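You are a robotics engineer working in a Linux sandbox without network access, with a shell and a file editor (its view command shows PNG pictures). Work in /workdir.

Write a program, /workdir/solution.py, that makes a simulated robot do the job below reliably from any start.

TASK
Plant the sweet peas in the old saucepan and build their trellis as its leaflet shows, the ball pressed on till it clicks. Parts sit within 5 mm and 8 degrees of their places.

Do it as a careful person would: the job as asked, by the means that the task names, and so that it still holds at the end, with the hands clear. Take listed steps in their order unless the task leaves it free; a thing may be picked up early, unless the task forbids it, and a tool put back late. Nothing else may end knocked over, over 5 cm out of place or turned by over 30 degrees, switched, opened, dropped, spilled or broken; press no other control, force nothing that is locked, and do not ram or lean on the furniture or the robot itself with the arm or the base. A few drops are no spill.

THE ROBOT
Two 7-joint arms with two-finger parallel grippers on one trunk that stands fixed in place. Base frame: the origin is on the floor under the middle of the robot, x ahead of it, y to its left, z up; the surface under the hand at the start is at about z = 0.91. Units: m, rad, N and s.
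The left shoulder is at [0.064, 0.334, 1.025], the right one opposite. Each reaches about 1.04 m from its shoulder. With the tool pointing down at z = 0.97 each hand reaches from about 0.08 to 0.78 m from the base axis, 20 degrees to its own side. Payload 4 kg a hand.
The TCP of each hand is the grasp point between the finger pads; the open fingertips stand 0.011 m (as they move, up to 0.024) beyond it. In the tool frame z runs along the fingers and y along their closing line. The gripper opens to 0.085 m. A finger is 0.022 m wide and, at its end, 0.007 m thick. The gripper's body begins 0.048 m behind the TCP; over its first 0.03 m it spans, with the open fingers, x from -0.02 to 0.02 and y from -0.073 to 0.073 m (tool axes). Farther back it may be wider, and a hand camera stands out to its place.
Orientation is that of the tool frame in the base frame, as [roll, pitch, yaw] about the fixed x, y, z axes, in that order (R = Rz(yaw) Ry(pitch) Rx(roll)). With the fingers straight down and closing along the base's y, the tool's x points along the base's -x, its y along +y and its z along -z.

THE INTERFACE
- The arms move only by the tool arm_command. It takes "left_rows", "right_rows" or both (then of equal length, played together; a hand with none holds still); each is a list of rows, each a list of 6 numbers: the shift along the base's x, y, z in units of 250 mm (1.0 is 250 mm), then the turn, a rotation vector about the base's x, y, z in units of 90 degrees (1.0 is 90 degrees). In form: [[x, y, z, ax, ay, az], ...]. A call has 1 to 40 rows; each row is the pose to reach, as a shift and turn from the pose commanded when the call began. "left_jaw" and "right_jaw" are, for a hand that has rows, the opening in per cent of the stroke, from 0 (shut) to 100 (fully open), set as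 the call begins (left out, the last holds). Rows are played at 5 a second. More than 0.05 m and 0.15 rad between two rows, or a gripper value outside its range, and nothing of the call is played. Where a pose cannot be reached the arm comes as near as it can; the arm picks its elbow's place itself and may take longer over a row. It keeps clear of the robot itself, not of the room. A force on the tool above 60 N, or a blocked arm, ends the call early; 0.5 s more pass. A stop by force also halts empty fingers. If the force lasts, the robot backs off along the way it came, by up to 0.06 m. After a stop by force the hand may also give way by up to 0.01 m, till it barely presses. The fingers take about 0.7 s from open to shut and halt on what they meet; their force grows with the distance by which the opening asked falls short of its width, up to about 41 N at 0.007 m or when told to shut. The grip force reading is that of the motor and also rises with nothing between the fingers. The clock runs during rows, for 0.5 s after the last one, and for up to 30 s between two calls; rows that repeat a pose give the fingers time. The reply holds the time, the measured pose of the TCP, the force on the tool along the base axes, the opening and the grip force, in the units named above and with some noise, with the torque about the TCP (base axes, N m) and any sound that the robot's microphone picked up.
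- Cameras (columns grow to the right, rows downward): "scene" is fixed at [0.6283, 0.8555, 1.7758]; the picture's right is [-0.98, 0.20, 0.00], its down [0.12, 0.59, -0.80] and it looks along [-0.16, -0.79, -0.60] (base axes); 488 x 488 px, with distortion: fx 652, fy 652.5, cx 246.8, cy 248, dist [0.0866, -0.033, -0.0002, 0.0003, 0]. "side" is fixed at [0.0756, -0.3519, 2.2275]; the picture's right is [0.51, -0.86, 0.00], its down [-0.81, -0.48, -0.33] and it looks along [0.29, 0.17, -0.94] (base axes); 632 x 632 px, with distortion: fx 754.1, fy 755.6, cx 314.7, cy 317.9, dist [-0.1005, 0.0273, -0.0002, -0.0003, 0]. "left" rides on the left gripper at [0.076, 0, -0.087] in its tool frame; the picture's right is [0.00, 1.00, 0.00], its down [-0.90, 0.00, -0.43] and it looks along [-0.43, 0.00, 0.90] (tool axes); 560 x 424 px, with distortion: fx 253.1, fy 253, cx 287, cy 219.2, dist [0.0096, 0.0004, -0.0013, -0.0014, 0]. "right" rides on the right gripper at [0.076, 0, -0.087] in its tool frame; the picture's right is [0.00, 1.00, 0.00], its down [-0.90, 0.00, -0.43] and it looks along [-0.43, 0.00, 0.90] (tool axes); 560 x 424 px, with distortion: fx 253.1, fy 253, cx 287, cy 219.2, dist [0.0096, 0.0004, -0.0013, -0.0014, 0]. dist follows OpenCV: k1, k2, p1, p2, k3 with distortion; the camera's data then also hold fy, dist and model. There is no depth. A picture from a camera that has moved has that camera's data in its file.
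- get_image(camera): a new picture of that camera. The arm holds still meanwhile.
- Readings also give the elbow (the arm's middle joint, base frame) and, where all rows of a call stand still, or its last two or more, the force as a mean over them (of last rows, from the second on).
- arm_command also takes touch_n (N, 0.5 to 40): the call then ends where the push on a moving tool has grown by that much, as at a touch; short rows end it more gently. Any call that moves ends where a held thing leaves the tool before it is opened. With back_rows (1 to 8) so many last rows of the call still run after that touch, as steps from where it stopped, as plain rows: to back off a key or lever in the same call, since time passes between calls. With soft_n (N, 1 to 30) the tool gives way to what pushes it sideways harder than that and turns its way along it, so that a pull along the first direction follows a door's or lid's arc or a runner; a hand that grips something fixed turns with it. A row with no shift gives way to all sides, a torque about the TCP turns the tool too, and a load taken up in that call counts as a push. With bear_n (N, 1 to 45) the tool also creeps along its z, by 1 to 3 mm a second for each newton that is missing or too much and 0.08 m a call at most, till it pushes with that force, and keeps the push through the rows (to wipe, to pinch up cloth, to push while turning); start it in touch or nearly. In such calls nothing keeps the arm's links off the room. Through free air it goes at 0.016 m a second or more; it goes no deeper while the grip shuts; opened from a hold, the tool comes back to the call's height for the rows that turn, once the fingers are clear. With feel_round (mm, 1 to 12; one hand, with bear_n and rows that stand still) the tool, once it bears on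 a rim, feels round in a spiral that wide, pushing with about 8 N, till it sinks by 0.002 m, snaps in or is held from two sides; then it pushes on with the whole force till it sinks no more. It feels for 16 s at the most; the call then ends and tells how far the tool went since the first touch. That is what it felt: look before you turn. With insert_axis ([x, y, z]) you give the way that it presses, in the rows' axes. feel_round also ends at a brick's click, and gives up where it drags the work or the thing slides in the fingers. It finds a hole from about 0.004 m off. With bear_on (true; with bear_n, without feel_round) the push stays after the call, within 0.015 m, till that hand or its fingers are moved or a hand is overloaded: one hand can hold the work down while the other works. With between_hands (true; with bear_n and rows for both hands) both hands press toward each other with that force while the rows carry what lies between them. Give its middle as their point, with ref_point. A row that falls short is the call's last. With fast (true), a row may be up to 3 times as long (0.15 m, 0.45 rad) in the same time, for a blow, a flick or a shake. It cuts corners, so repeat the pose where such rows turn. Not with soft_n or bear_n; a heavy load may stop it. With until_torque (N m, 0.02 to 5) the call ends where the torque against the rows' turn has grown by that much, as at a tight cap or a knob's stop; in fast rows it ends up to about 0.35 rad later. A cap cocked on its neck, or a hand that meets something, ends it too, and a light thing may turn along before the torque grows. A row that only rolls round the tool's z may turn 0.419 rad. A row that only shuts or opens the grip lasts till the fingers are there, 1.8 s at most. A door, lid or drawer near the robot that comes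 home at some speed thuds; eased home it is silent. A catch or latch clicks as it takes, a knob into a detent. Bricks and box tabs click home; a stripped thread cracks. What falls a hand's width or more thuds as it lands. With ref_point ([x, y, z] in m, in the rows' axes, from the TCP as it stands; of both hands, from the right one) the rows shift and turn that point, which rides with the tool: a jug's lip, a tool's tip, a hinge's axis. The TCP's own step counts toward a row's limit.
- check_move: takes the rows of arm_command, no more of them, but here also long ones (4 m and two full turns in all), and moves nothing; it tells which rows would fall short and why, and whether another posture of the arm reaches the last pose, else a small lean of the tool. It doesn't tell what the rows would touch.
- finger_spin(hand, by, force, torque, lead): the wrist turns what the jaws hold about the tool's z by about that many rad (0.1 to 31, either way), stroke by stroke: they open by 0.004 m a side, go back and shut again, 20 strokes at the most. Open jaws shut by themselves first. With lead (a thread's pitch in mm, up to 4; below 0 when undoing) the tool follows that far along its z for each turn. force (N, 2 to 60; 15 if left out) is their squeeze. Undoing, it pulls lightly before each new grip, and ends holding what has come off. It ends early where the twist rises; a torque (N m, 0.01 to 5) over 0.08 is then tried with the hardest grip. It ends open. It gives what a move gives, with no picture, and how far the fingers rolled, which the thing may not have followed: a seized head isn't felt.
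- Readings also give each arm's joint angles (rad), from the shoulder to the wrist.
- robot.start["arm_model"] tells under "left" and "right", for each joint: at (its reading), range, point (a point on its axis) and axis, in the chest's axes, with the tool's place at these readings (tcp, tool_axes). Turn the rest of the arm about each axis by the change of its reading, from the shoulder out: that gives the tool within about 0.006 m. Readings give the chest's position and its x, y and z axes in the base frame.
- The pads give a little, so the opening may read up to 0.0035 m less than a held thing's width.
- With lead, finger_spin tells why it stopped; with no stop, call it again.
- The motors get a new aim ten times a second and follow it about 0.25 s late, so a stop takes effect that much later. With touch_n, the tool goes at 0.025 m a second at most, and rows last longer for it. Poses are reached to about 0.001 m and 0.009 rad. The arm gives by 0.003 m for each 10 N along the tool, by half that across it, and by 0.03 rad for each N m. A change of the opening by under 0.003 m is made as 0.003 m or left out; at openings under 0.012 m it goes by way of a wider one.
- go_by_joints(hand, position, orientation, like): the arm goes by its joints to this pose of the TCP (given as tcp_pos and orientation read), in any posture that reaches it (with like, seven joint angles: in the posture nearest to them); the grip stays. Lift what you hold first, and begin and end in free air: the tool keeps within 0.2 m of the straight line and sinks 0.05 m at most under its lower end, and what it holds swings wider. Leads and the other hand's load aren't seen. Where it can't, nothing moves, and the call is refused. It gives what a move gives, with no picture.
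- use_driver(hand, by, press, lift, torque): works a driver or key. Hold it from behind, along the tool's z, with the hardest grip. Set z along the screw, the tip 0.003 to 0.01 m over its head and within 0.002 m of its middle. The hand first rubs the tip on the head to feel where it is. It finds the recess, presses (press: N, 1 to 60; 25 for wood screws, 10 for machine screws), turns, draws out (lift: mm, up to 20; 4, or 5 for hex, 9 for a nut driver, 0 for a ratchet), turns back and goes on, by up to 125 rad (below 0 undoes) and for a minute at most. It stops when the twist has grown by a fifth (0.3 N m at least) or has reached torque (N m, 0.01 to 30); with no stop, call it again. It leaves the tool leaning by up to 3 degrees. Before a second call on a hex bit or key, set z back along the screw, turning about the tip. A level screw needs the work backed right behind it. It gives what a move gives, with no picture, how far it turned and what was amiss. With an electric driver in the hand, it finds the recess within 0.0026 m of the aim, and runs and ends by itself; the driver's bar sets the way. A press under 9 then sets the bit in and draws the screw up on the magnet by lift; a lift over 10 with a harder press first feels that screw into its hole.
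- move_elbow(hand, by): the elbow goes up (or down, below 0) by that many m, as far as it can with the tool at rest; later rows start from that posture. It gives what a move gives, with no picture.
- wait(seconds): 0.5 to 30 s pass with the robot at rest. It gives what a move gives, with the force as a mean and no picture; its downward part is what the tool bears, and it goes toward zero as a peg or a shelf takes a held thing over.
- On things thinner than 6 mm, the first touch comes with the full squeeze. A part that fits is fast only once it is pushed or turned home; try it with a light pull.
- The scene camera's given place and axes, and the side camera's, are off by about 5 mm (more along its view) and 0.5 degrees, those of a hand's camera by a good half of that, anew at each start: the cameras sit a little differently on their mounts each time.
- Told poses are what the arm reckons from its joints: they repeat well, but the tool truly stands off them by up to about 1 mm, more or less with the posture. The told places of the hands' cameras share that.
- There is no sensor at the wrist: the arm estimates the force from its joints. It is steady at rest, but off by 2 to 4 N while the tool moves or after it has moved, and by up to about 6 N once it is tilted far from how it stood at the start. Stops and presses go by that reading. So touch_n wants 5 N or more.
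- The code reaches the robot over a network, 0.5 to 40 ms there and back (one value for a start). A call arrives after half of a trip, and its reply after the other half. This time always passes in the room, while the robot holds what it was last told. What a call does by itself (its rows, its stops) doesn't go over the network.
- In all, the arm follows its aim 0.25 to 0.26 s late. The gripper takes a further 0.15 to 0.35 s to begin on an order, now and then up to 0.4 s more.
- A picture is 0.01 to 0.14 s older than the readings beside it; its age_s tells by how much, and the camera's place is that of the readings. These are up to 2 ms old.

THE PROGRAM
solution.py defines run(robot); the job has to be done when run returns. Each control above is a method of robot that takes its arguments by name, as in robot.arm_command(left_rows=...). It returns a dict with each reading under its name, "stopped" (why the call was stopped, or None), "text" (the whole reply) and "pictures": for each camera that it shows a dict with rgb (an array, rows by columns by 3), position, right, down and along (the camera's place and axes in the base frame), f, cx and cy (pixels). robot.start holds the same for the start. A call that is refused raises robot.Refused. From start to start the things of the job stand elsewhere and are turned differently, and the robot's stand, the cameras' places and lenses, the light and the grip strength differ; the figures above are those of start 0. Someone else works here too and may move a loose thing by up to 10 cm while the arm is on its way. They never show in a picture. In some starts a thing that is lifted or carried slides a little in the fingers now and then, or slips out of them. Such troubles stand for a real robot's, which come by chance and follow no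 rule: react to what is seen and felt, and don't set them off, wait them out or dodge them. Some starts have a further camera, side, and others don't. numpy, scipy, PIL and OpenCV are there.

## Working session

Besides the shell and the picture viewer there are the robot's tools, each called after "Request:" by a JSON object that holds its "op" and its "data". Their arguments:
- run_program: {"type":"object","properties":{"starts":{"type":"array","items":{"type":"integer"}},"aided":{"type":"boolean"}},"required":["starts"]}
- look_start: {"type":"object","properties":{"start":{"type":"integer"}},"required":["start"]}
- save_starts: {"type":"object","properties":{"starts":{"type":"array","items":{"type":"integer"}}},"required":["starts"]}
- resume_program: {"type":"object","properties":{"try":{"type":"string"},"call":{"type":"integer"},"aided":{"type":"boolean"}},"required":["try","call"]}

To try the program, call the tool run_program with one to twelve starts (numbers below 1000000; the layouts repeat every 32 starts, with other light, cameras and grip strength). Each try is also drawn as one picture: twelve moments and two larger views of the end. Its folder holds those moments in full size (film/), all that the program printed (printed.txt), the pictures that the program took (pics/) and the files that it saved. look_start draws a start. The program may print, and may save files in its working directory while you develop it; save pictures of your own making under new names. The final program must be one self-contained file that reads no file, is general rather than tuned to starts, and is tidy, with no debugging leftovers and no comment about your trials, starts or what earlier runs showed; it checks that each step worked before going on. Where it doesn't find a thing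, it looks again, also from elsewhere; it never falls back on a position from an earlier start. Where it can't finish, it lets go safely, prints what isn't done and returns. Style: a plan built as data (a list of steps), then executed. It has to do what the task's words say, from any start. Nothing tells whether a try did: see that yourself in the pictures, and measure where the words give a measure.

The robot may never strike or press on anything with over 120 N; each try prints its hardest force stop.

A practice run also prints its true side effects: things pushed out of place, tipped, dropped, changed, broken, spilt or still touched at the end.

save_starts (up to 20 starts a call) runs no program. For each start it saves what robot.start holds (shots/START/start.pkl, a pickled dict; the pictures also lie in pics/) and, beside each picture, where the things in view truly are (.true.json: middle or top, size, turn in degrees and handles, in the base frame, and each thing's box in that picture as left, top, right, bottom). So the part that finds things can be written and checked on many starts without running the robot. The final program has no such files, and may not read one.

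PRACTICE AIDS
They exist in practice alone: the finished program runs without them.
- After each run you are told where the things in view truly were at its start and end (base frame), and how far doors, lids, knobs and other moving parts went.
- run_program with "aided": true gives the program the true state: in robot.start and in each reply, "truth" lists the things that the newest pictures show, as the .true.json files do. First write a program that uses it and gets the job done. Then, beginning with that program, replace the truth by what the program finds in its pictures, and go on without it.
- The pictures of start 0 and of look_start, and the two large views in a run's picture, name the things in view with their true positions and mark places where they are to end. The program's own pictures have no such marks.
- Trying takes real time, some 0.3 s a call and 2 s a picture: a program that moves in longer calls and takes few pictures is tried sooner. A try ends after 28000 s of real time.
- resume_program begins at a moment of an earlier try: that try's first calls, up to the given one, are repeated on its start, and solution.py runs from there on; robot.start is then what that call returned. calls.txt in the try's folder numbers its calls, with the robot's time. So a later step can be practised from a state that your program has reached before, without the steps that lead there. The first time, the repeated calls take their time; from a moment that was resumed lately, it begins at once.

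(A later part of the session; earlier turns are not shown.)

```bash
cd /workdir; cat src/i_job.py
```

```text
# ---------------------------------------------------------------- the job

OPEN = 0.014              # how much wider than a part the fingers open
LIFT = 0.05
SLIDE = 0.008             # a slide in the fingers that calls for a new plan; leaves do not tell a smaller one
BACK = pose((0, 0, -0.045))
LABEL_TWISTS = np.diff([0, 0, 5, -5, 10, -10, 0])     # degrees from one try to the next
TRIES, SAME_TROUBLES = 14, 5
# in the order in which they are tried: the leeway, and whether the part is put aside and taken anew
RESORTS = [(0, False), (0.002, False), (0, True), (0.004, False), (0.004, True)]


@dataclass
class Held:
    part: Thing
    hand: str
    in_tool: np.ndarray
    width: float
    slot: np.ndarray       # where it stood in the rack, if it did
    awkward: bool          # whether it has to be put aside and taken anew
    mishaps: int = 0
    doubts: set = field(default_factory=set)        # what has been given a second look on its way
    dead_ends: list = field(default_factory=list)   # postures to which no way was found


def is_near(route, posture):
    return travel(route, posture).min() < 0.6


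class Planner:
    """Chooses hands, grips and ways. A way is its cost and a list of tool poses."""

    def __init__(self, mover, room):
        self.mover, self.room = mover, room
        self.pan, self.rack = room.things[:2]

    def hand_gap(self, tools, at_tool, ignore=()):
        return self.room.gap(carry(along(tools, 0.012), at_tool), ignore).min()

    def exits(self, part, lift):
        """Lists of shifts that free a resting part: straight up or, from under something, to a side first."""
        points = place(part.frame, part.shape.cloud[::2])
        spheres = np.c_[points, np.full((len(points), 2), (0.003, self.room.leeway))]

        def free(shifts):
            frames = along([pose(shift) for shift in [0.004 * Z] + shifts], 0.004)[1:]
            return self.room.gap(carry(frames, spheres), [part]).min() > 0

        if part.slot is not None or part.frame[2, 3] > TABLE + 0.035 or free([lift * Z]):
            return [[lift * Z]]
        sides = [polar(distance, a, 0.004) for distance, a in product((0.015, 0.04, 0.07), range(0, 360, 30))]
        return [[side, side + lift * Z] for side in sides if free([side, side + lift * Z])][:5] or [[lift * Z]]

    def ways_to_take(self, part, grip, exits):
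        """Before the part, at it, and on till it is lifted."""
        opened, shut = hand_spheres(grip.width + OPEN), hand_spheres(grip.width)
        for same in part.alike():
            hold = part.frame @ same @ grip.tool
            if hold[2, 2] > 0.05 or self.room.gap(carry(hold[None], opened)) < 0:
                continue
            for shifts, before in product(exits, (hold @ BACK, shifted(hold, 0.07 * Z))):
                tools = [before, hold] + [shifted(hold, shift) for shift in shifts]
                spare = min(self.hand_gap(tools[:1], opened) - 0.002, self.hand_gap(tools[:2], opened),
                            self.hand_gap(tools[1:], shut, [part]))
                if spare > 0:
                    yield 150 * max(0.006 - spare, 0), tools
                    break

    def ways_to_put(self, part, in_tool, width, target):
        """High over the target, at its entry, seated, and let go."""
        opened, shut = hand_spheres(width + OPEN / 2), hand_spheres(width)
        for frame in target.entries:
            entry = frame @ inverse(in_tool)
            high, seated = shifted(entry, target.hover * Z), shifted(entry, -target.depth * Z)
            if seated[2, 2] > 0.65 or self.room.gap(carry(seated[None], opened), [part]) < 0:
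                continue
            spare = min(self.hand_gap([high], shut, [part]) - 0.002, self.hand_gap([high, seated], shut, [part]))
            stood, part.frame = part.frame, seated @ in_tool
            touching = min(self.hand_gap([seated], opened) - 0.0005, 0)
            for away in (seated @ BACK, shifted(seated, 0.07 * Z)):
                leaving = min(self.hand_gap([away], opened) - 0.002, self.hand_gap([seated, away], opened) - touching)
                if leaving > 0:
                    break
            part.frame = stood
            if min(spare, leaving) > 0:
                yield 150 * max(0.006 - min(spare, leaving), 0), [high, entry, seated, away]

    def with_routes(self, hand, ways):
        """(cost, tool poses, postures) for each posture in which an arm can go these ways."""
        options = []
        for cost, tools in ways:
            across = max(-SIDES[hand] * place(tools[1], -0.2 * Z)[1], 0)
            options += [(cost + 5 * across + 40 * max(0.03 - room, 0), tools, route)
                        for route, room in zip(*self.mover.routes(hand, tools))]
        return options

    def choose(self, part, target, lift, leeway):
        """The best hand, grip and way of taking a part such that it can be put at a target, or None."""
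        self.room.leeway, best = leeway, (np.inf,)
        exits = self.exits(part, lift)
        for grip in sorted(part.grips, key=lambda grip: grip.cost):
            if grip.cost + 0.8 > best[0]:
                break
            takes = list(self.ways_to_take(part, grip, exits))
            puts = list(self.ways_to_put(part, inverse(grip.tool), grip.width, target)) if takes else []
            for hand in HANDS if puts else ():
                first = self.with_routes(hand, takes)
                second = self.with_routes(hand, puts) if first else []
                ends = np.array([route[0] for _, _, route in second])
                for cost, tools, route in first if second else ():
                    total = grip.cost + cost + 0.25 * travel(route[0], self.mover.posture(hand)) \
                        + np.min([option[0] for option in second] + 0.5 * travel(ends, route[-1])) \
                        + sum(1 + 2 * is_near(route, end) for used, end in part.dead_ends if used == hand)
                    best = min(best, (total, hand, grip, tools, route), key=lambda option: option[0])
        return best[1:] or None

    def way_to_put(self, held, targets):
        """The best tool poses and postures for putting the held part at the first target that it can reach."""
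        leeways = [leeway for leeway in LEEWAYS if leeway >= self.room.leeway]
        for target, self.room.leeway in ((target, leeway) for target in targets for leeway in leeways):
            options = self.with_routes(held.hand, self.ways_to_put(held.part, held.in_tool, held.width, target))
            if options:
                here = self.mover.posture(held.hand)
                costs = [cost + 0.5 * travel(route[0], here) + sum(2 * is_near(route, end) for end in held.dead_ends)
                         for cost, _, route in options]
                return options[np.argmin(costs)][1:]
        held.awkward = True
        raise NoRoom(f"the {held.part.name} cannot be put there as it is held")

    def in_pan(self, step, part):
        """The step's seat as a target."""
        entry, low = step.entry_pose(self.pan), step.mates[0] is self.pan
        return Target([entry @ same for same in part.alike()], step.entry - max(step.drop, 0), 0.06 if low else 0.035)

    def open_rests(self, part):
        """The ways in which a part can rest at the most open spot of the table."""
        room = self.room
        spots = np.array(list(product(np.arange(max(0.28, room.back - 0.33), room.back - 0.13, 0.01),
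                                      np.arange(room.wall + 0.14, room.wall + 0.66, 0.01))))
        others = np.vstack([place(t.frame, t.shape.sparse) for t in room.things
                            if t is not part and t.frame is not None])
        spot = spots[cKDTree(others[:, :2]).query(spots)[0].argmax()]
        rest = part.rests[-1 if part.shape in (CANE, LABEL) else 0]
        frames = [turn(Z, yaw) @ rest for yaw in range(0, 360 if rest[2, 2] < 0.9 else max(part.period, 1), 20)]
        return [shifted(frame, (*spot - place(frame, part.shape.middle)[:2], 0)) for frame in frames]

    @staticmethod
    def on_table(part, rests, leans=(np.eye(4),)):
        """These resting poses as a target; the part may arrive with a lean that it loses when let go."""
        entries = []
        for rest, same, lean in product(rests, part.alike(30), leans):
            frame = rest @ same @ lean
            foot = np.r_[place(frame, part.shape.middle)[:2], place(frame, part.shape.cloud)[:, 2].min()]
            entries.append(shifted(frame, (*place(rest, part.shape.middle)[:2], TABLE) - foot))
        return Target(entries, 0.0, 0.06)

    def is_handy(self, part, rest, step):
        """Whether a part that rests like this can be taken straight to the step's seat."""
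        stood, part.frame = part.frame, rest
        choice = self.choose(part, self.in_pan(step, part), LIFT, 0)
        part.frame = stood
        return choice is not None

    def asides(self, held, step):
        """Targets where the held part can wait (for a step, if one is given), the best first."""
        part, closing = held.part, held.in_tool[1, :3]
        if held.slot is not None:
            entry = self.rack.frame @ held.slot @ pose(SLOT_DEPTH * Z)
            yield Target([entry @ same for same in part.alike()], SLOT_DEPTH, 0.02)
        anyhow = self.open_rests(part)
        handy = [rest for rest in anyhow if step and self.is_handy(part, rest, step)]
        for lean, rests in product((0, 15, 30, 45, 60, 90), (handy, anyhow)):
            yield self.on_table(part, rests, [turn(closing, degrees) for degrees in {lean, -lean}])


class Gardener:
    """Carries out the steps."""

    def __init__(self, robot):
        self.room = Room()
        self.room.things, self.steps = make_plan()
        self.pan = self.room.things[0]
        self.mover = Mover(robot, self.room)
        self.eyes = Eyes(self.mover, self.room)
        self.planner = Planner(self.mover, self.room)
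        self.held = None

    def choose(self, step):
        """The part for a step and how to take it; also whether it has to be put aside and taken anew."""
        planner = self.planner
        parts = sorted((part for part in step.parts if not part.placed),
                       key=lambda part: np.linalg.norm((part.frame - self.pan.frame)[:2, 3]))
        for (leeway, aside), part in product(RESORTS, parts):
            target = planner.on_table(part, planner.open_rests(part)) if aside else planner.in_pan(step, part)
            to_entry = (step.entry_pose(self.pan) - part.frame)[:3, 3]
            stuck = np.linalg.norm(to_entry[:2]) < 0.015
            lift = max(LIFT + 0.015 * (part.shape is CANE), stuck * (to_entry[2] + 0.01))
            choice = planner.choose(part, target, lift, leeway)
            if choice:
                return (part, aside, *choice)
        self.eyes.find_again(parts[0], [], fallen=True)
        raise Trouble(f"no grip fits the {parts[0].name}")

    def take(self, step):
        """Pick up a part for this step."""
        mover = self.mover
        for _ in range(5):
            part, aside, hand, grip, tools, route = self.choose(step)
            mover.jaw(hand, grip.width + OPEN)
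            try:
                mover.go(hand, route)
            except NoRoom:
                part.dead_ends.append((hand, route[0]))
                raise
            expected, views = part.frame, [mover.view(hand)]
            if not self.eyes.confirm(part, views, 0.0015):
                print(f"The {part.name} is not where it was; looking for it.")
                self.eyes.find_again(part, views + [mover.view(other(hand))])
                continue
            change = difference(tools[1], part.frame @ inverse(expected) @ tools[1])
            if np.linalg.norm(change[:3]) < 0.005:
                break
        else:
            raise Trouble(f"the {part.name} does not stay where it is seen")
        before, hold, *way_out = (shifted(tool, change[:3]) for tool in tools)
        mover.line(hand, before)
        may_wedge = part.shape is LABEL and part.frame[2, 2] > 0.9       # a full squeeze twists it in its slot
        asked = grip.width - (0.0015 if may_wedge else 0.008 if part.shape is SEEDLING else grip.width)
        arrived = mover.feel(hand, hold, 0.025, 8) < 0.002
        if arrived:
            mover.jaw(hand, asked)
        if abs(mover.width(hand) - grip.width) > 0.004 or mover.width(hand) < asked + 0.0006:
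            mover.jaw(hand, grip.width + OPEN)
            mover.line(hand, before)
            if part.frame[2, 3] < TABLE + 0.035:
                self.eyes.find_again(part, [mover.view(hand)], fallen=True)
            raise Trouble(f"the fingers did not {'close on' if arrived else 'get to'} the {part.name}")
        self.held = Held(part, hand, inverse(hold) @ part.frame, mover.width(hand), part.slot, aside)
        mover.take_load(hand, load_spheres(part.shape, self.held.in_tool))
        part.frame = part.slot = None
        for tool in way_out:
            mover.line(hand, tool, speed=0.04)
        if may_wedge:
            mover.jaw(hand, 0)

    def observe(self, points, elevation, route):
        """Bring the other hand's camera to where it sees these points across the view of the holding hand's camera."""
        hand = self.held.hand
        own = heading(place(self.mover.tool(hand), CAMERA) - np.reshape(points, (-1, 3)).mean(0))

        def dislike(azimuth, above):
            return abs(above - elevation) / 20 + 3 * np.cos(np.radians(azimuth - own)) ** 2

        self.mover.jaw(other(hand), STROKE)
        try:
            self.mover.aim_camera(other(hand), points, 0.24, dislike, np.vstack(self.mover.bulk(hand, route)))
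        except NoRoom:
            print("The second camera finds no good place; going on with what it sees.")

    def pads(self):
        return self.mover.tool(self.held.hand) @ pose((fingertip(self.held.width) - 0.006) * Z)

    def measure(self, mates=(), half_hidden=False):
        """Find the held part and its mates in new pictures; returns its pose in the tool and if they were seen."""
        held, views = self.held, [self.mover.view(hand) for hand in HANDS]
        tool = self.mover.tool(held.hand)
        self.eyes.heed(views, *mates)
        part = in_fingers(held.part.shape, tool @ held.in_tool, self.pads())
        for view in views if part.shape is LABEL else ():
            view.free *= view.uncovered(np.array([[*place(part.frame, 0.1 * Z), 0.018]]))    # its top is in shadow
        if not half_hidden:
            part = self.eyes.find_in_fingers(part.shape, self.pads(), part.frame, views)
        leaning = 0.002 if self.pan in mates else 0.015
        guesses = [Guess(mate.looks, mate.frame, (0.002, 0.002, 0.0005, leaning, leaning, 0.02)) for mate in mates]
        fit(guesses, views)
        fit([part] + guesses, views, FINE)
        seen = [(mate, guess) for mate, guess in zip(mates, guesses) if guess.quality > 0.25]
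        missed = any(guess.quality < 0.15 and max(guess.count) > 40 for guess in guesses)
        for mate, guess in seen:
            mate.frame = guess.frame
        vague = part.shape is SEEDLING and part.shape.moves(tool @ held.in_tool, part.frame) < SLIDE
        in_tool = held.in_tool if vague or part.quality < 0.25 else inverse(tool) @ part.frame
        return in_tool, bool(seen) and not missed

    def check_grip(self, mates=()):
        """Measure, and plan anew if the part has slid in the fingers or its mates are not where they were."""
        (in_tool, seen), held = self.measure(mates), self.held
        tool, shape = self.mover.tool(held.hand), held.part.shape
        before, after = tool @ held.in_tool, tool @ in_tool
        held.in_tool, self.mover.loads[held.hand] = in_tool, load_spheres(shape, in_tool)
        if shape.moves(before, after) > SLIDE:
            sunk = (place(before, shape.sparse) - place(after, shape.sparse))[:, 2].max()
            self.mover.rise(held.hand, tool[2, 3] + sunk)
            raise Moved(f"the {held.part.name} has slid in the fingers")
        if mates and not seen and "pan" not in held.doubts:
            held.doubts.add("pan")
            self.eyes.check_pan(other(held.hand))
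            raise Moved("the saucepan needed another look")

    def glance(self):
        """On the way, see with the holding hand's camera if the part is in place; if in doubt, fetch the other."""
        held, shape = self.held, self.held.part.shape
        if "grip" in held.doubts or "white" in shape.inner:
            return
        guess = in_fingers(shape, self.mover.tool(held.hand) @ held.in_tool, self.pads())
        fit([guess], [self.mover.view(held.hand)])
        if guess.quality < 0.35:
            held.doubts.add("grip")
            self.observe(place(guess.frame, shape.middle), 20, self.mover.posture(held.hand)[None])
            self.check_grip()
            raise Moved(f"the {held.part.name} needed another look")

    def carry(self, targets):
        """Bring the held part over a target, with an eye on the grip; returns the way down and the arm's route."""
        held = self.held
        tools, route = self.planner.way_to_put(held, targets)
        try:
            self.mover.go(held.hand, route, lookout=self.glance)
        except NoRoom:
            held.awkward |= bool(held.dead_ends)
            held.dead_ends.append(route[0])
            held.part.dead_ends.append((held.hand, self.mover.posture(held.hand)))
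            raise
        return tools, route

    def aim(self, step, height):
        """The tool's pose that brings the held part, with the least turn, to this height above its entry."""
        held = self.held
        entry, now = step.entry_pose(self.pan), self.mover.tool(held.hand) @ held.in_tool
        same = max(held.part.alike(1), key=lambda same: np.trace(now[:3, :3].T @ (entry @ same)[:3, :3]))
        return shifted(entry @ same @ inverse(held.in_tool), height * Z)

    def line_up(self, step):
        """Hold the part just above its entry, and correct that till the cameras agree."""
        for _ in range(4):
            self.mover.line(self.held.hand, self.aim(step, 0.01), speed=0.05)
            self.check_grip(step.mates)
            if np.linalg.norm(difference(self.mover.tool(self.held.hand), self.aim(step, 0.01))[:2]) < 0.0012:
                break

    def insert(self, step):
        """Lower the part onto its seat; where it catches, look again and try a little turned or to the side."""
        mover, hand = self.mover, self.held.hand
        mover.snapped = False
        twists = LABEL_TWISTS if self.held.part.shape is LABEL else (0, 0)
        nudges = [polar(step.nudge, a) for a in (90, 270, 0, 180)]
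        for degrees, nudge in [(degrees, np.zeros(3)) for degrees in twists] + [(0, nudge) for nudge in nudges]:
            self.held.in_tool = self.held.in_tool @ turn(Z, degrees)
            self.line_up(step)
            above, inside, seated = (shifted(self.aim(step, height), nudge)
                                     for height in (0.004, -0.007, step.drop - step.entry))
            mover.line(hand, above, speed=0.02)
            if mover.feel(hand, inside, 0.006) < 0.003:
                if step.snaps:
                    self.press(seated)
                else:
                    mover.feel(hand, seated, 0.02)
            if step.snaps and mover.snapped:
                return
            in_tool, _ = self.measure(step.mates, half_hidden=step.mates[0] is self.pan)
            if not step.snaps and self.is_seated(step, self.held.part, mover.tool(hand) @ in_tool):
                self.held.in_tool = in_tool
                return
            height = (mover.tool(hand) - self.aim(step, -step.entry))[2, 3]
            mover.line(hand, shifted(mover.tool(hand), (step.entry + 0.004 - height) * Z), speed=0.02)
        raise Trouble(f"the {self.held.part.name} does not go into its place")

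    def is_seated(self, step, part, frame):
        seat, middle = shifted(step.entry_pose(self.pan), -step.entry * Z), pose(part.shape.middle[2] * Z)
        misses = [difference(seat @ same @ middle, frame @ middle) for same in part.alike(2)]
        miss = min(misses, key=lambda miss: np.linalg.norm(miss[3:]))
        blur = 0.004 * (part.shape is SEEDLING)       # leaves tell a place only roughly
        return np.linalg.norm(miss[:3]) < 0.005 + blur and np.linalg.norm(miss[3:]) < np.radians(8)

    def press(self, seated):
        """Press the held part on, harder each time till it snaps, and ease off again."""
        mover, hand = self.mover, self.held.hand
        for force in (18, 24, 30):
            goal = shifted(seated, -0.0009 * force * Z)
            if not mover.snapped and not mover.line(hand, goal, speed=0.008, touch_n=force):
                mover.line(hand, shifted(mover.tool(hand), (mover.tool(hand) - goal)[:3, 3]), speed=0.02)

    def let_go(self, away):
        """Open the fingers and draw them back by this much."""
        mover, held = self.mover, self.held
        mover.line(held.hand, shifted(mover.tool(held.hand), 0.001 * Z), speed=0.005)
        held.part.frame, self.held = mover.tool(held.hand) @ held.in_tool, None
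        mover.take_load(held.hand, NO_LOAD)
        mover.jaw(held.hand, held.width + OPEN / 2)
        goal = shifted(mover.tool(held.hand), away)
        if mover.feel(held.hand, goal, 0.025, 8) > 0.01:
            mover.jaw(held.hand, held.width + 2 * OPEN)
            mover.feel(held.hand, goal, 0.025, 8)

    def put(self, step):
        """Bring the held part to its seat and leave it there."""
        (_, _, seated, away), route = self.carry([self.planner.in_pan(step, self.held.part)])
        meetings = [polar(CIRCLE, a) for a in CANE_ANGLES] if len(step.mates) == 3 else [0 * Z]
        points = place(step.entry_pose(self.pan), meetings)
        self.observe(np.vstack([points, points + 0.015 * Z]), step.watch_from, route)
        self.check_grip(step.mates)
        self.insert(step)
        self.let_go((away - seated)[:3, 3])

    def put_aside(self, step=None):
        """Set the held part down, so that it can be taken anew."""
        mover, held = self.mover, self.held
        (_, entry, seated, away), _ = self.carry(self.planner.asides(held, step))
        mover.line(held.hand, shifted(entry, 0.015 * Z), speed=0.05)
        if mover.feel(held.hand, shifted(seated, -0.002 * Z), 0.015) > 0.015:
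            mover.line(held.hand, shifted(entry, 0.03 * Z), speed=0.05)
            held.slot = None
            raise Trouble(f"the {held.part.name} met something as it was put aside")
        self.let_go((away - seated)[:3, 3])

    def put_down(self):
        """Lower the held part onto whatever is under it, and let go."""
        hand = self.held.hand
        if len(self.mover.loads[hand]):
            lowest = place(self.mover.tool(hand) @ self.held.in_tool, self.held.part.shape.cloud)[:, 2].min()
            self.mover.feel(hand, shifted(self.mover.tool(hand), (TABLE - lowest) * Z), 0.025)
        self.let_go(0.05 * Z)

    def check(self, step, part, hand):
        """See where a part that has left a hand has come to rest; tells whether that is its seat."""
        seat = shifted(step.entry_pose(self.pan), -step.entry * Z)
        if np.linalg.norm((part.frame - seat)[:2, 3]) < 0.02:
            same = max(part.alike(1), key=lambda same: np.trace(part.frame[:3, :3].T @ (seat @ same)[:3, :3]))
            if self.eyes.find_at(part, [seat @ same, part.frame]):
                part.placed = self.is_seated(step, part, part.frame)
                if part.placed and part.shape is SEEDLING:
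                    self.pan.looks = SMALL_MARKS
                return part.placed
        self.eyes.find_again(part, [self.mover.view(hand)], fallen=True)
        return False

    def attempt(self, step):
        """Take a part, unless one is held, and put it in its seat or aside; tells whether the step is done."""
        self.eyes.find_missing(self.held and self.held.part)
        try:
            if not self.held:
                self.take(step)
            held = self.held
            if held.awkward:
                self.put_aside(step)
            else:
                self.put(step)
        except Slipped:
            held = self.held
            print(f"The {held.part.name} has slipped out of the fingers.")
            self.let_go(np.zeros(3))
        return self.check(step, held.part, held.hand)

    def carry_out(self, step):
        """Do one step, and set right what goes wrong on the way."""
        troubles = []
        for _ in range(TRIES):
            try:
                if self.attempt(step):
                    return
            except Moved as news:
                print(f"Step '{step.name}': {news}.")
            except Trouble as trouble:
                print(f"Step '{step.name}': {trouble}.")
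                troubles.append(str(trouble))
                if troubles.count(str(trouble)) == SAME_TROUBLES:
                    break
                if self.held:
                    self.held.mishaps += 1
                    self.held.awkward |= self.held.mishaps > 1 and self.held.part.shape is not LABEL
        raise Trouble(f"step '{step.name}' keeps failing")

    def clear_away(self):
        """Set down what is still held, and take both hands away from the work."""
        setting_down = [self.put_aside, self.put_aside, self.put_down]
        for action in setting_down + [partial(self.mover.park, hand) for hand in HANDS]:
            try:
                if self.held or action not in setting_down:
                    action()
            except Trouble as trouble:
                print(f"While clearing away: {trouble}.")

    def work(self):
        left = list(self.steps)
        try:
            self.eyes.survey()
            while left:
                self.carry_out(left[0])
                left.pop(0)
        except Trouble as trouble:
            print(f"Giving up: {trouble}.")
        self.clear_away()
        print("Not done: " + "; ".join(step.name for step in left) + "." if left else "All steps are done.")


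def run(robot):
    Gardener(robot).work()
```

```bash
cd /workdir; python3 tmp/show.py 048_start352 '183_find_at_67' '221_confirm' '254_confirm' '285_confirm'; cp tmp/a.png tmp/b.png; grep -n "LABEL" src/b_shapes.py
```

```text
66:CANE_LENGTH, LABEL_LENGTH = 0.29, 0.095
113:LABEL = Shape([("white", block((-0.0022, -0.008, 0), (0.0022, 0.008, LABEL_LENGTH)))])
```

View /workdir/tmp/b.png

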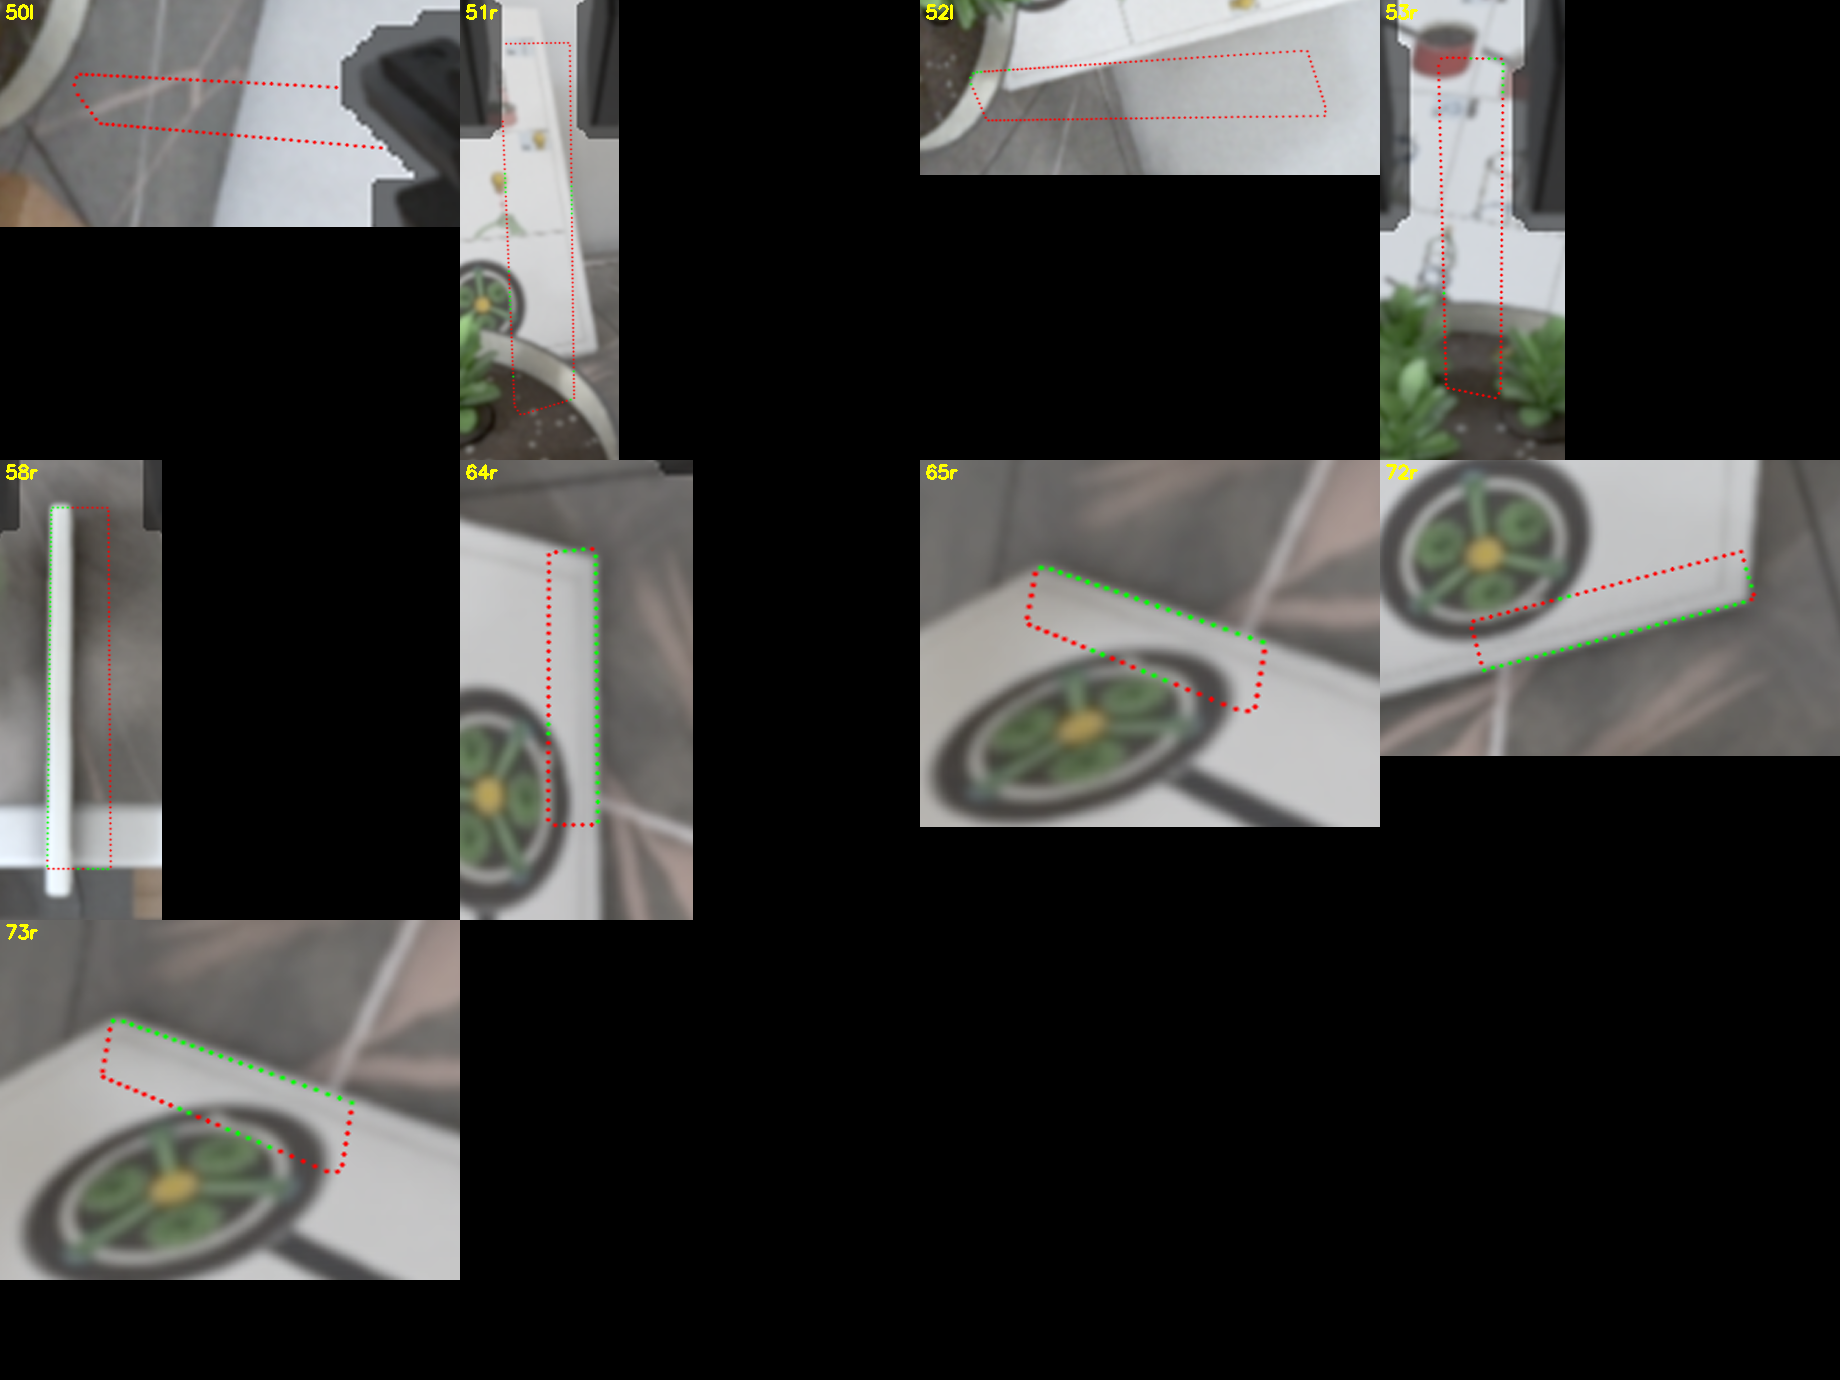

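View /workdir/runs/048_start352/film/11_462s.png

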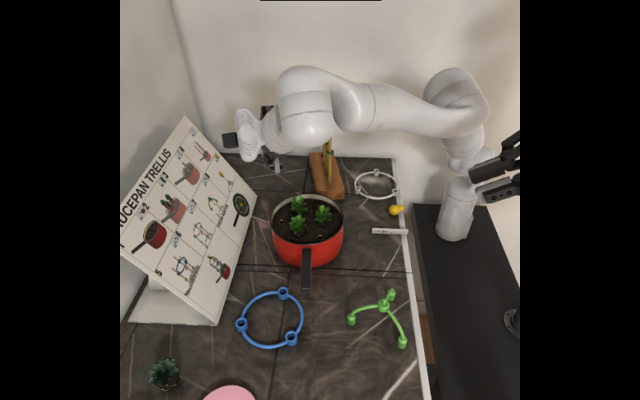

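```bash
cd /workdir; cat src/e_room.py; sed -n 60,124p src/b_shapes.py; cat tmp/build.sh; cat tmp/extra_label.py
```

```text
# ---------------------------------------------------------------- the room

FAR = 0.04                 # gaps wider than this count as this
TABLE_DEPTH = 0.415        # from the table's front edge to the leaflet
LEEWAYS = (0.0, 0.002, 0.004)
MAST = [(0, 0, z, 0.05, 0.02) for z in np.arange(0.8, 1.9, 0.06)]


class Room:
    """What the arms have to keep off: the table, the wall, the leaflet's stand and the things."""

    def __init__(self):
        self.things = []
        self.floor = TABLE + CANE_LENGTH + 0.02      # cautious bounds, till the cameras have seen the table
        self.wall, self.back = -0.5, 0.62
        self.leeway = 0.0          # how much of the room to keep is given up where a part stands in a tight spot

    def measure(self, views):
        """Find where the dark table ends at the wall on the right and at the leaflet ahead."""
        def border(points):
            bright = seen = 0
            for view in views:
                uv = view.project(points)[0]
                free = sample(view.free, uv)
                bright, seen = bright + free * sample(view.colour("white"), uv), seen + free
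            profile = np.array([np.median(b[s > 0.5] / s[s > 0.5]) if s.max() > 0.5 else np.nan
                                for b, s in zip(bright, seen)])
            windows = np.lib.stride_tricks.sliding_window_view(profile, 32)
            rise = np.nan_to_num(np.median(windows[:, 16:], 1) - windows[:, :16].mean(1))
            if rise.max() < 0.3:
                raise Trouble("the table's edges are not in sight")
            first = np.argmax(rise > 0.9 * rise.max())
            window = np.nan_to_num(profile[first:first + 32], nan=np.nanmax(profile))
            steps = [window[k:k + 3].mean() - window[k - 3:k].mean() for k in range(12, 26)]
            return points[first + 11 + np.argmax(steps):, 0][:2].mean(0)

        ys, xs = np.meshgrid(np.arange(-0.35, -0.8, -0.002), np.arange(0.32, 0.6, 0.01), indexing="ij")
        self.wall = border(np.dstack([xs, ys, np.full(xs.shape, TABLE)]))[1]
        xs, ys = np.meshgrid(np.arange(0.5, 0.85, 0.002), np.arange(-0.25, 0.03, 0.01), indexing="ij")
        self.back = border(np.dstack([xs, ys, np.full(xs.shape, TABLE)]))[0] - 0.004

    def gaps(self, spheres, ignore=()):
        """The room to spare for each sphere of each set."""
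        centres, need = spheres[..., :3], spheres[..., 3] + spheres[..., 4] - self.leeway
        x, y, z = np.moveaxis(centres, -1, 0)
        leaflet = np.maximum((self.back + 0.55 * (z - TABLE) - x) * 0.87, self.wall + 0.22 - y)
        table = np.maximum(z - self.floor, 0.19 - x)
        gaps = np.minimum(np.minimum.reduce([table, leaflet, y - self.wall, self.back + 0.2 - x]) - need, FAR)
        low, high = (centres - need[..., None]).min((0, 1)), (centres + need[..., None]).max((0, 1))
        for thing in self.things:
            if thing in ignore or thing.frame is None:
                continue
            corners = place(thing.frame, block(thing.shape.low, thing.shape.high))
            first, last = corners.min(0) - FAR, corners.max(0) + FAR
            if (first < high).all() and (last > low).all():
                near = (z < last[2] + need) & (y > first[1] - need) & (y < last[1] + need) \
                    & (x > first[0] - need) & (x < last[0] + need)
                if near.any():
                    distance = thing.shape.tree.query(place(inverse(thing.frame), centres[near]),
                                                      distance_upper_bound=FAR + need[near].max())[0]
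                    gaps[near] = np.minimum(gaps[near], distance - need[near])
        return gaps

    def gap(self, spheres, ignore=()):
        return self.gaps(spheres, ignore).min(-1)

    def in_sight(self, eye, points, spheres, ignore=()):
        """Which points nothing hides from an eye: neither a thing nor these spheres."""
        length = np.linalg.norm(eye - points, axis=1)
        along = np.minimum(np.arange(0.016, 0.3, 0.005), length[:, None])
        rays = points[:, None] + along[..., None] * unit(eye - points)[:, None]
        clear = self.gap(np.dstack([rays, np.full((*along.shape, 2), (0.003, 0))]), ignore) > 0
        offsets = spheres[:, :3] - points[:, None]
        nearest = np.clip(np.einsum("nmk,nk->nm", offsets, unit(eye - points)), 0, length[:, None])
        passing = np.linalg.norm(offsets - nearest[..., None] * unit(eye - points)[:, None], axis=2)
        return clear & (passing > spheres[:, 3] + 0.002).all(1)


def apart(spheres, others):
    """The least room to spare between each set of spheres and some other spheres."""
    others = np.asarray(others)
    distance = cdist(spheres[..., :3].reshape(-1, 3), others[:, :3]) - others[:, 3] - others[:, 4]
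    return (distance.min(1).reshape(spheres.shape[:-1]) - spheres[..., 3] - spheres[..., 4]).min(-1)

CIRCLE = 0.0645            # radius on which the canes stand
CANE_ANGLES = (0, 120, 240)
SOIL = 0.075               # heights in the pan, above the table
RIM = 0.105
HOLE_DEPTH, SLOT_DEPTH, FERRULE_DEPTH, SOCKET_DEPTH = 0.035, 0.035, 0.06, 0.016
CANE_LENGTH, LABEL_LENGTH = 0.29, 0.095
LOW_BEAD, HIGH_BEAD = 0.148, 0.224
PEG_FOOT, PEG_TOP = 0.063, 0.076
BALL_RADIUS, BALL_NECK = 0.015, 0.0245
HOLES = [polar(0.040, a, SOIL) for a in (60, 300, 180)]
FERRULES = [polar(CIRCLE, a, SOIL) for a in CANE_ANGLES]
SLOT = np.array([-0.0638, -0.036, SOIL])
RACK_SLOTS = [pose((0, y, 0.005)) for y in (0.075, 0.025, -0.025, -0.075)]


def pan_wall():
    def stave(a):
        return np.array([polar(r, b, z) for r in (0.086, 0.0915) for b in (a, a + 15) for z in (SOIL, RIM)])
    return [(None, stave(a)) for a in range(0, 360, 15)]


def hoop(colour, sleeve):
    ring = tube([polar(CIRCLE, a, 0.008) for a in range(0, 361, 10)], 0.0035)
    sleeves = [lathe([(sleeve, 0), (sleeve, 0.016)], polar(CIRCLE, a)) for a in CANE_ANGLES]
    return Shape([(colour, piece) for piece in ring + sleeves])


def dome_leg(a, along):
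    """A point on a leg of the dome, from the socket (0) to the hub (90)."""
    return polar(CIRCLE * np.cos(np.radians(along)), a, 0.023 + 0.034 * np.sin(np.radians(along)))


def dome():
    pieces = [lathe([(0.012, 0.050), (0.012, PEG_FOOT)]),
              lathe([(0.004, PEG_FOOT), (0.004, PEG_TOP - 0.002), (0.0025, PEG_TOP)])]
    for a in CANE_ANGLES:
        pieces.append(lathe([(0.009, 0), (0.009, 0.021), (0.004, 0.025)], polar(CIRCLE, a)))
        pieces += tube([dome_leg(a, along) for along in range(0, 91, 10)], 0.0035)
    return Shape([("green", piece) for piece in pieces])


HANDLE = np.vstack([block((-0.011, 0.088, 0.068), (0.011, 0.089, 0.082)),
                    block((-0.011, 0.221, 0.090), (0.011, 0.223, 0.104))])
PAN = Shape([(None, lathe([(0.080, 0), (0.0915, 0.015), (0.0915, SOIL)])), (None, HANDLE)] + pan_wall())
SMALL_MARKS = Shape([("brass", lathe([(0.0086, -0.0002), (0.0086, 0)], p)) for p in FERRULES]
                    + [("black", block((-0.0028, -0.0084, -0.0002), (0.0028, 0.0084, 0)) + SLOT)])
ALL_MARKS = Shape(SMALL_MARKS.pieces + [("black", lathe([(0.0183, -0.0002), (0.0183, 0)], p)) for p in HOLES])
RACK = Shape([("wood", block((-0.04, -0.1, 0), (0.04, 0.1, 0.04)))], rough=3.0)
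PLUG = lathe([(0.014, 0), (0.0165, 0.036)])
LEAVES = lathe([(0.014, 0.040), (0.019, 0.048), (0.018, 0.067), (0.010, 0.080)])
SEEDLING = Shape([(None, PLUG), ("green", LEAVES)], rough=5.0)
TOPPLED_SEEDLING = Shape([("brown", PLUG), ("green", LEAVES)], rough=4.0)
LABEL = Shape([("white", block((-0.0022, -0.008, 0), (0.0022, 0.008, LABEL_LENGTH)))])
CANE = Shape([("straw", lathe([(0.002, 0), (0.005, 0.008), (0.005, LOW_BEAD - 0.005)])),
              ("straw", lathe([(0.00375, LOW_BEAD), (0.00375, CANE_LENGTH - 0.008), (0.0012, CANE_LENGTH)])),
              ("green", lathe([(0.005, LOW_BEAD - 0.006), (0.011, LOW_BEAD - 0.002), (0.011, LOW_BEAD)])),
              ("green", lathe([(0.004, HIGH_BEAD - 0.007), (0.0066, HIGH_BEAD - 0.003), (0.004, HIGH_BEAD)]))])
BLUE_HOOP = hoop("blue", 0.0122)
WHITE_HOOP = hoop("white", 0.0095)
DOME = dome()
BALL = Shape([("yellow", lathe([(BALL_RADIUS * np.cos(a), BALL_NECK + BALL_RADIUS * np.sin(a))
                                for a in np.radians(np.arange(-84, 85, 12))])),
              ("yellow", lathe([(0.009, 0), (0.009, 0.015)]))])

#!/bin/bash
# build.sh            -> tmp/sol.py only
# build.sh dev [state.pkl] -> solution.py with the dev logger ; build.sh final -> clean solution.py
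cd /workdir; cat src/[a-y]_*.py > tmp/sol.py
if [ "$1" = dev ]; then cat tmp/sol.py src/z_dev.py > solution.py
  if [ -n "$2" ]; then echo "RESUME = '$(base64 -w0 $2)'" >> solution.py; fi
  if [ -f tmp/extra.py ]; then cat tmp/extra.py >> solution.py; fi
fi
if [ "$1" = final ]; then cp tmp/sol.py solution.py; fi

DROPPED = set()
_take = Gardener.take
def take(s, step):
    _take(s, step)
    if s.held.part.shape is LABEL and not DROPPED:
        DROPPED.add(1); hand = s.held.hand
        (_, entry, seated, away), _ = s.carry([s.planner.on_table(s.held.part, s.planner.open_rests(s.held.part), [turn(s.held.in_tool[1, :3], way * lean) for way in (1, -1)]) for lean in (30, 45, 60, 75, 90)])
        s.mover.line(hand, shifted(entry, 0.02 * Z)); print(f"  FORCED DROP {s.held.part.name}")
        s.mover.take_load(hand, NO_LOAD); s.mover.jaw(hand, s.held.width + 0.012); s.mover.call("wait", seconds=2.0)
        raise Slipped("forced")
Gardener.take = take
_mp = make_plan
def make_plan():
    a, b = _mp(); return a, b[:4]
```

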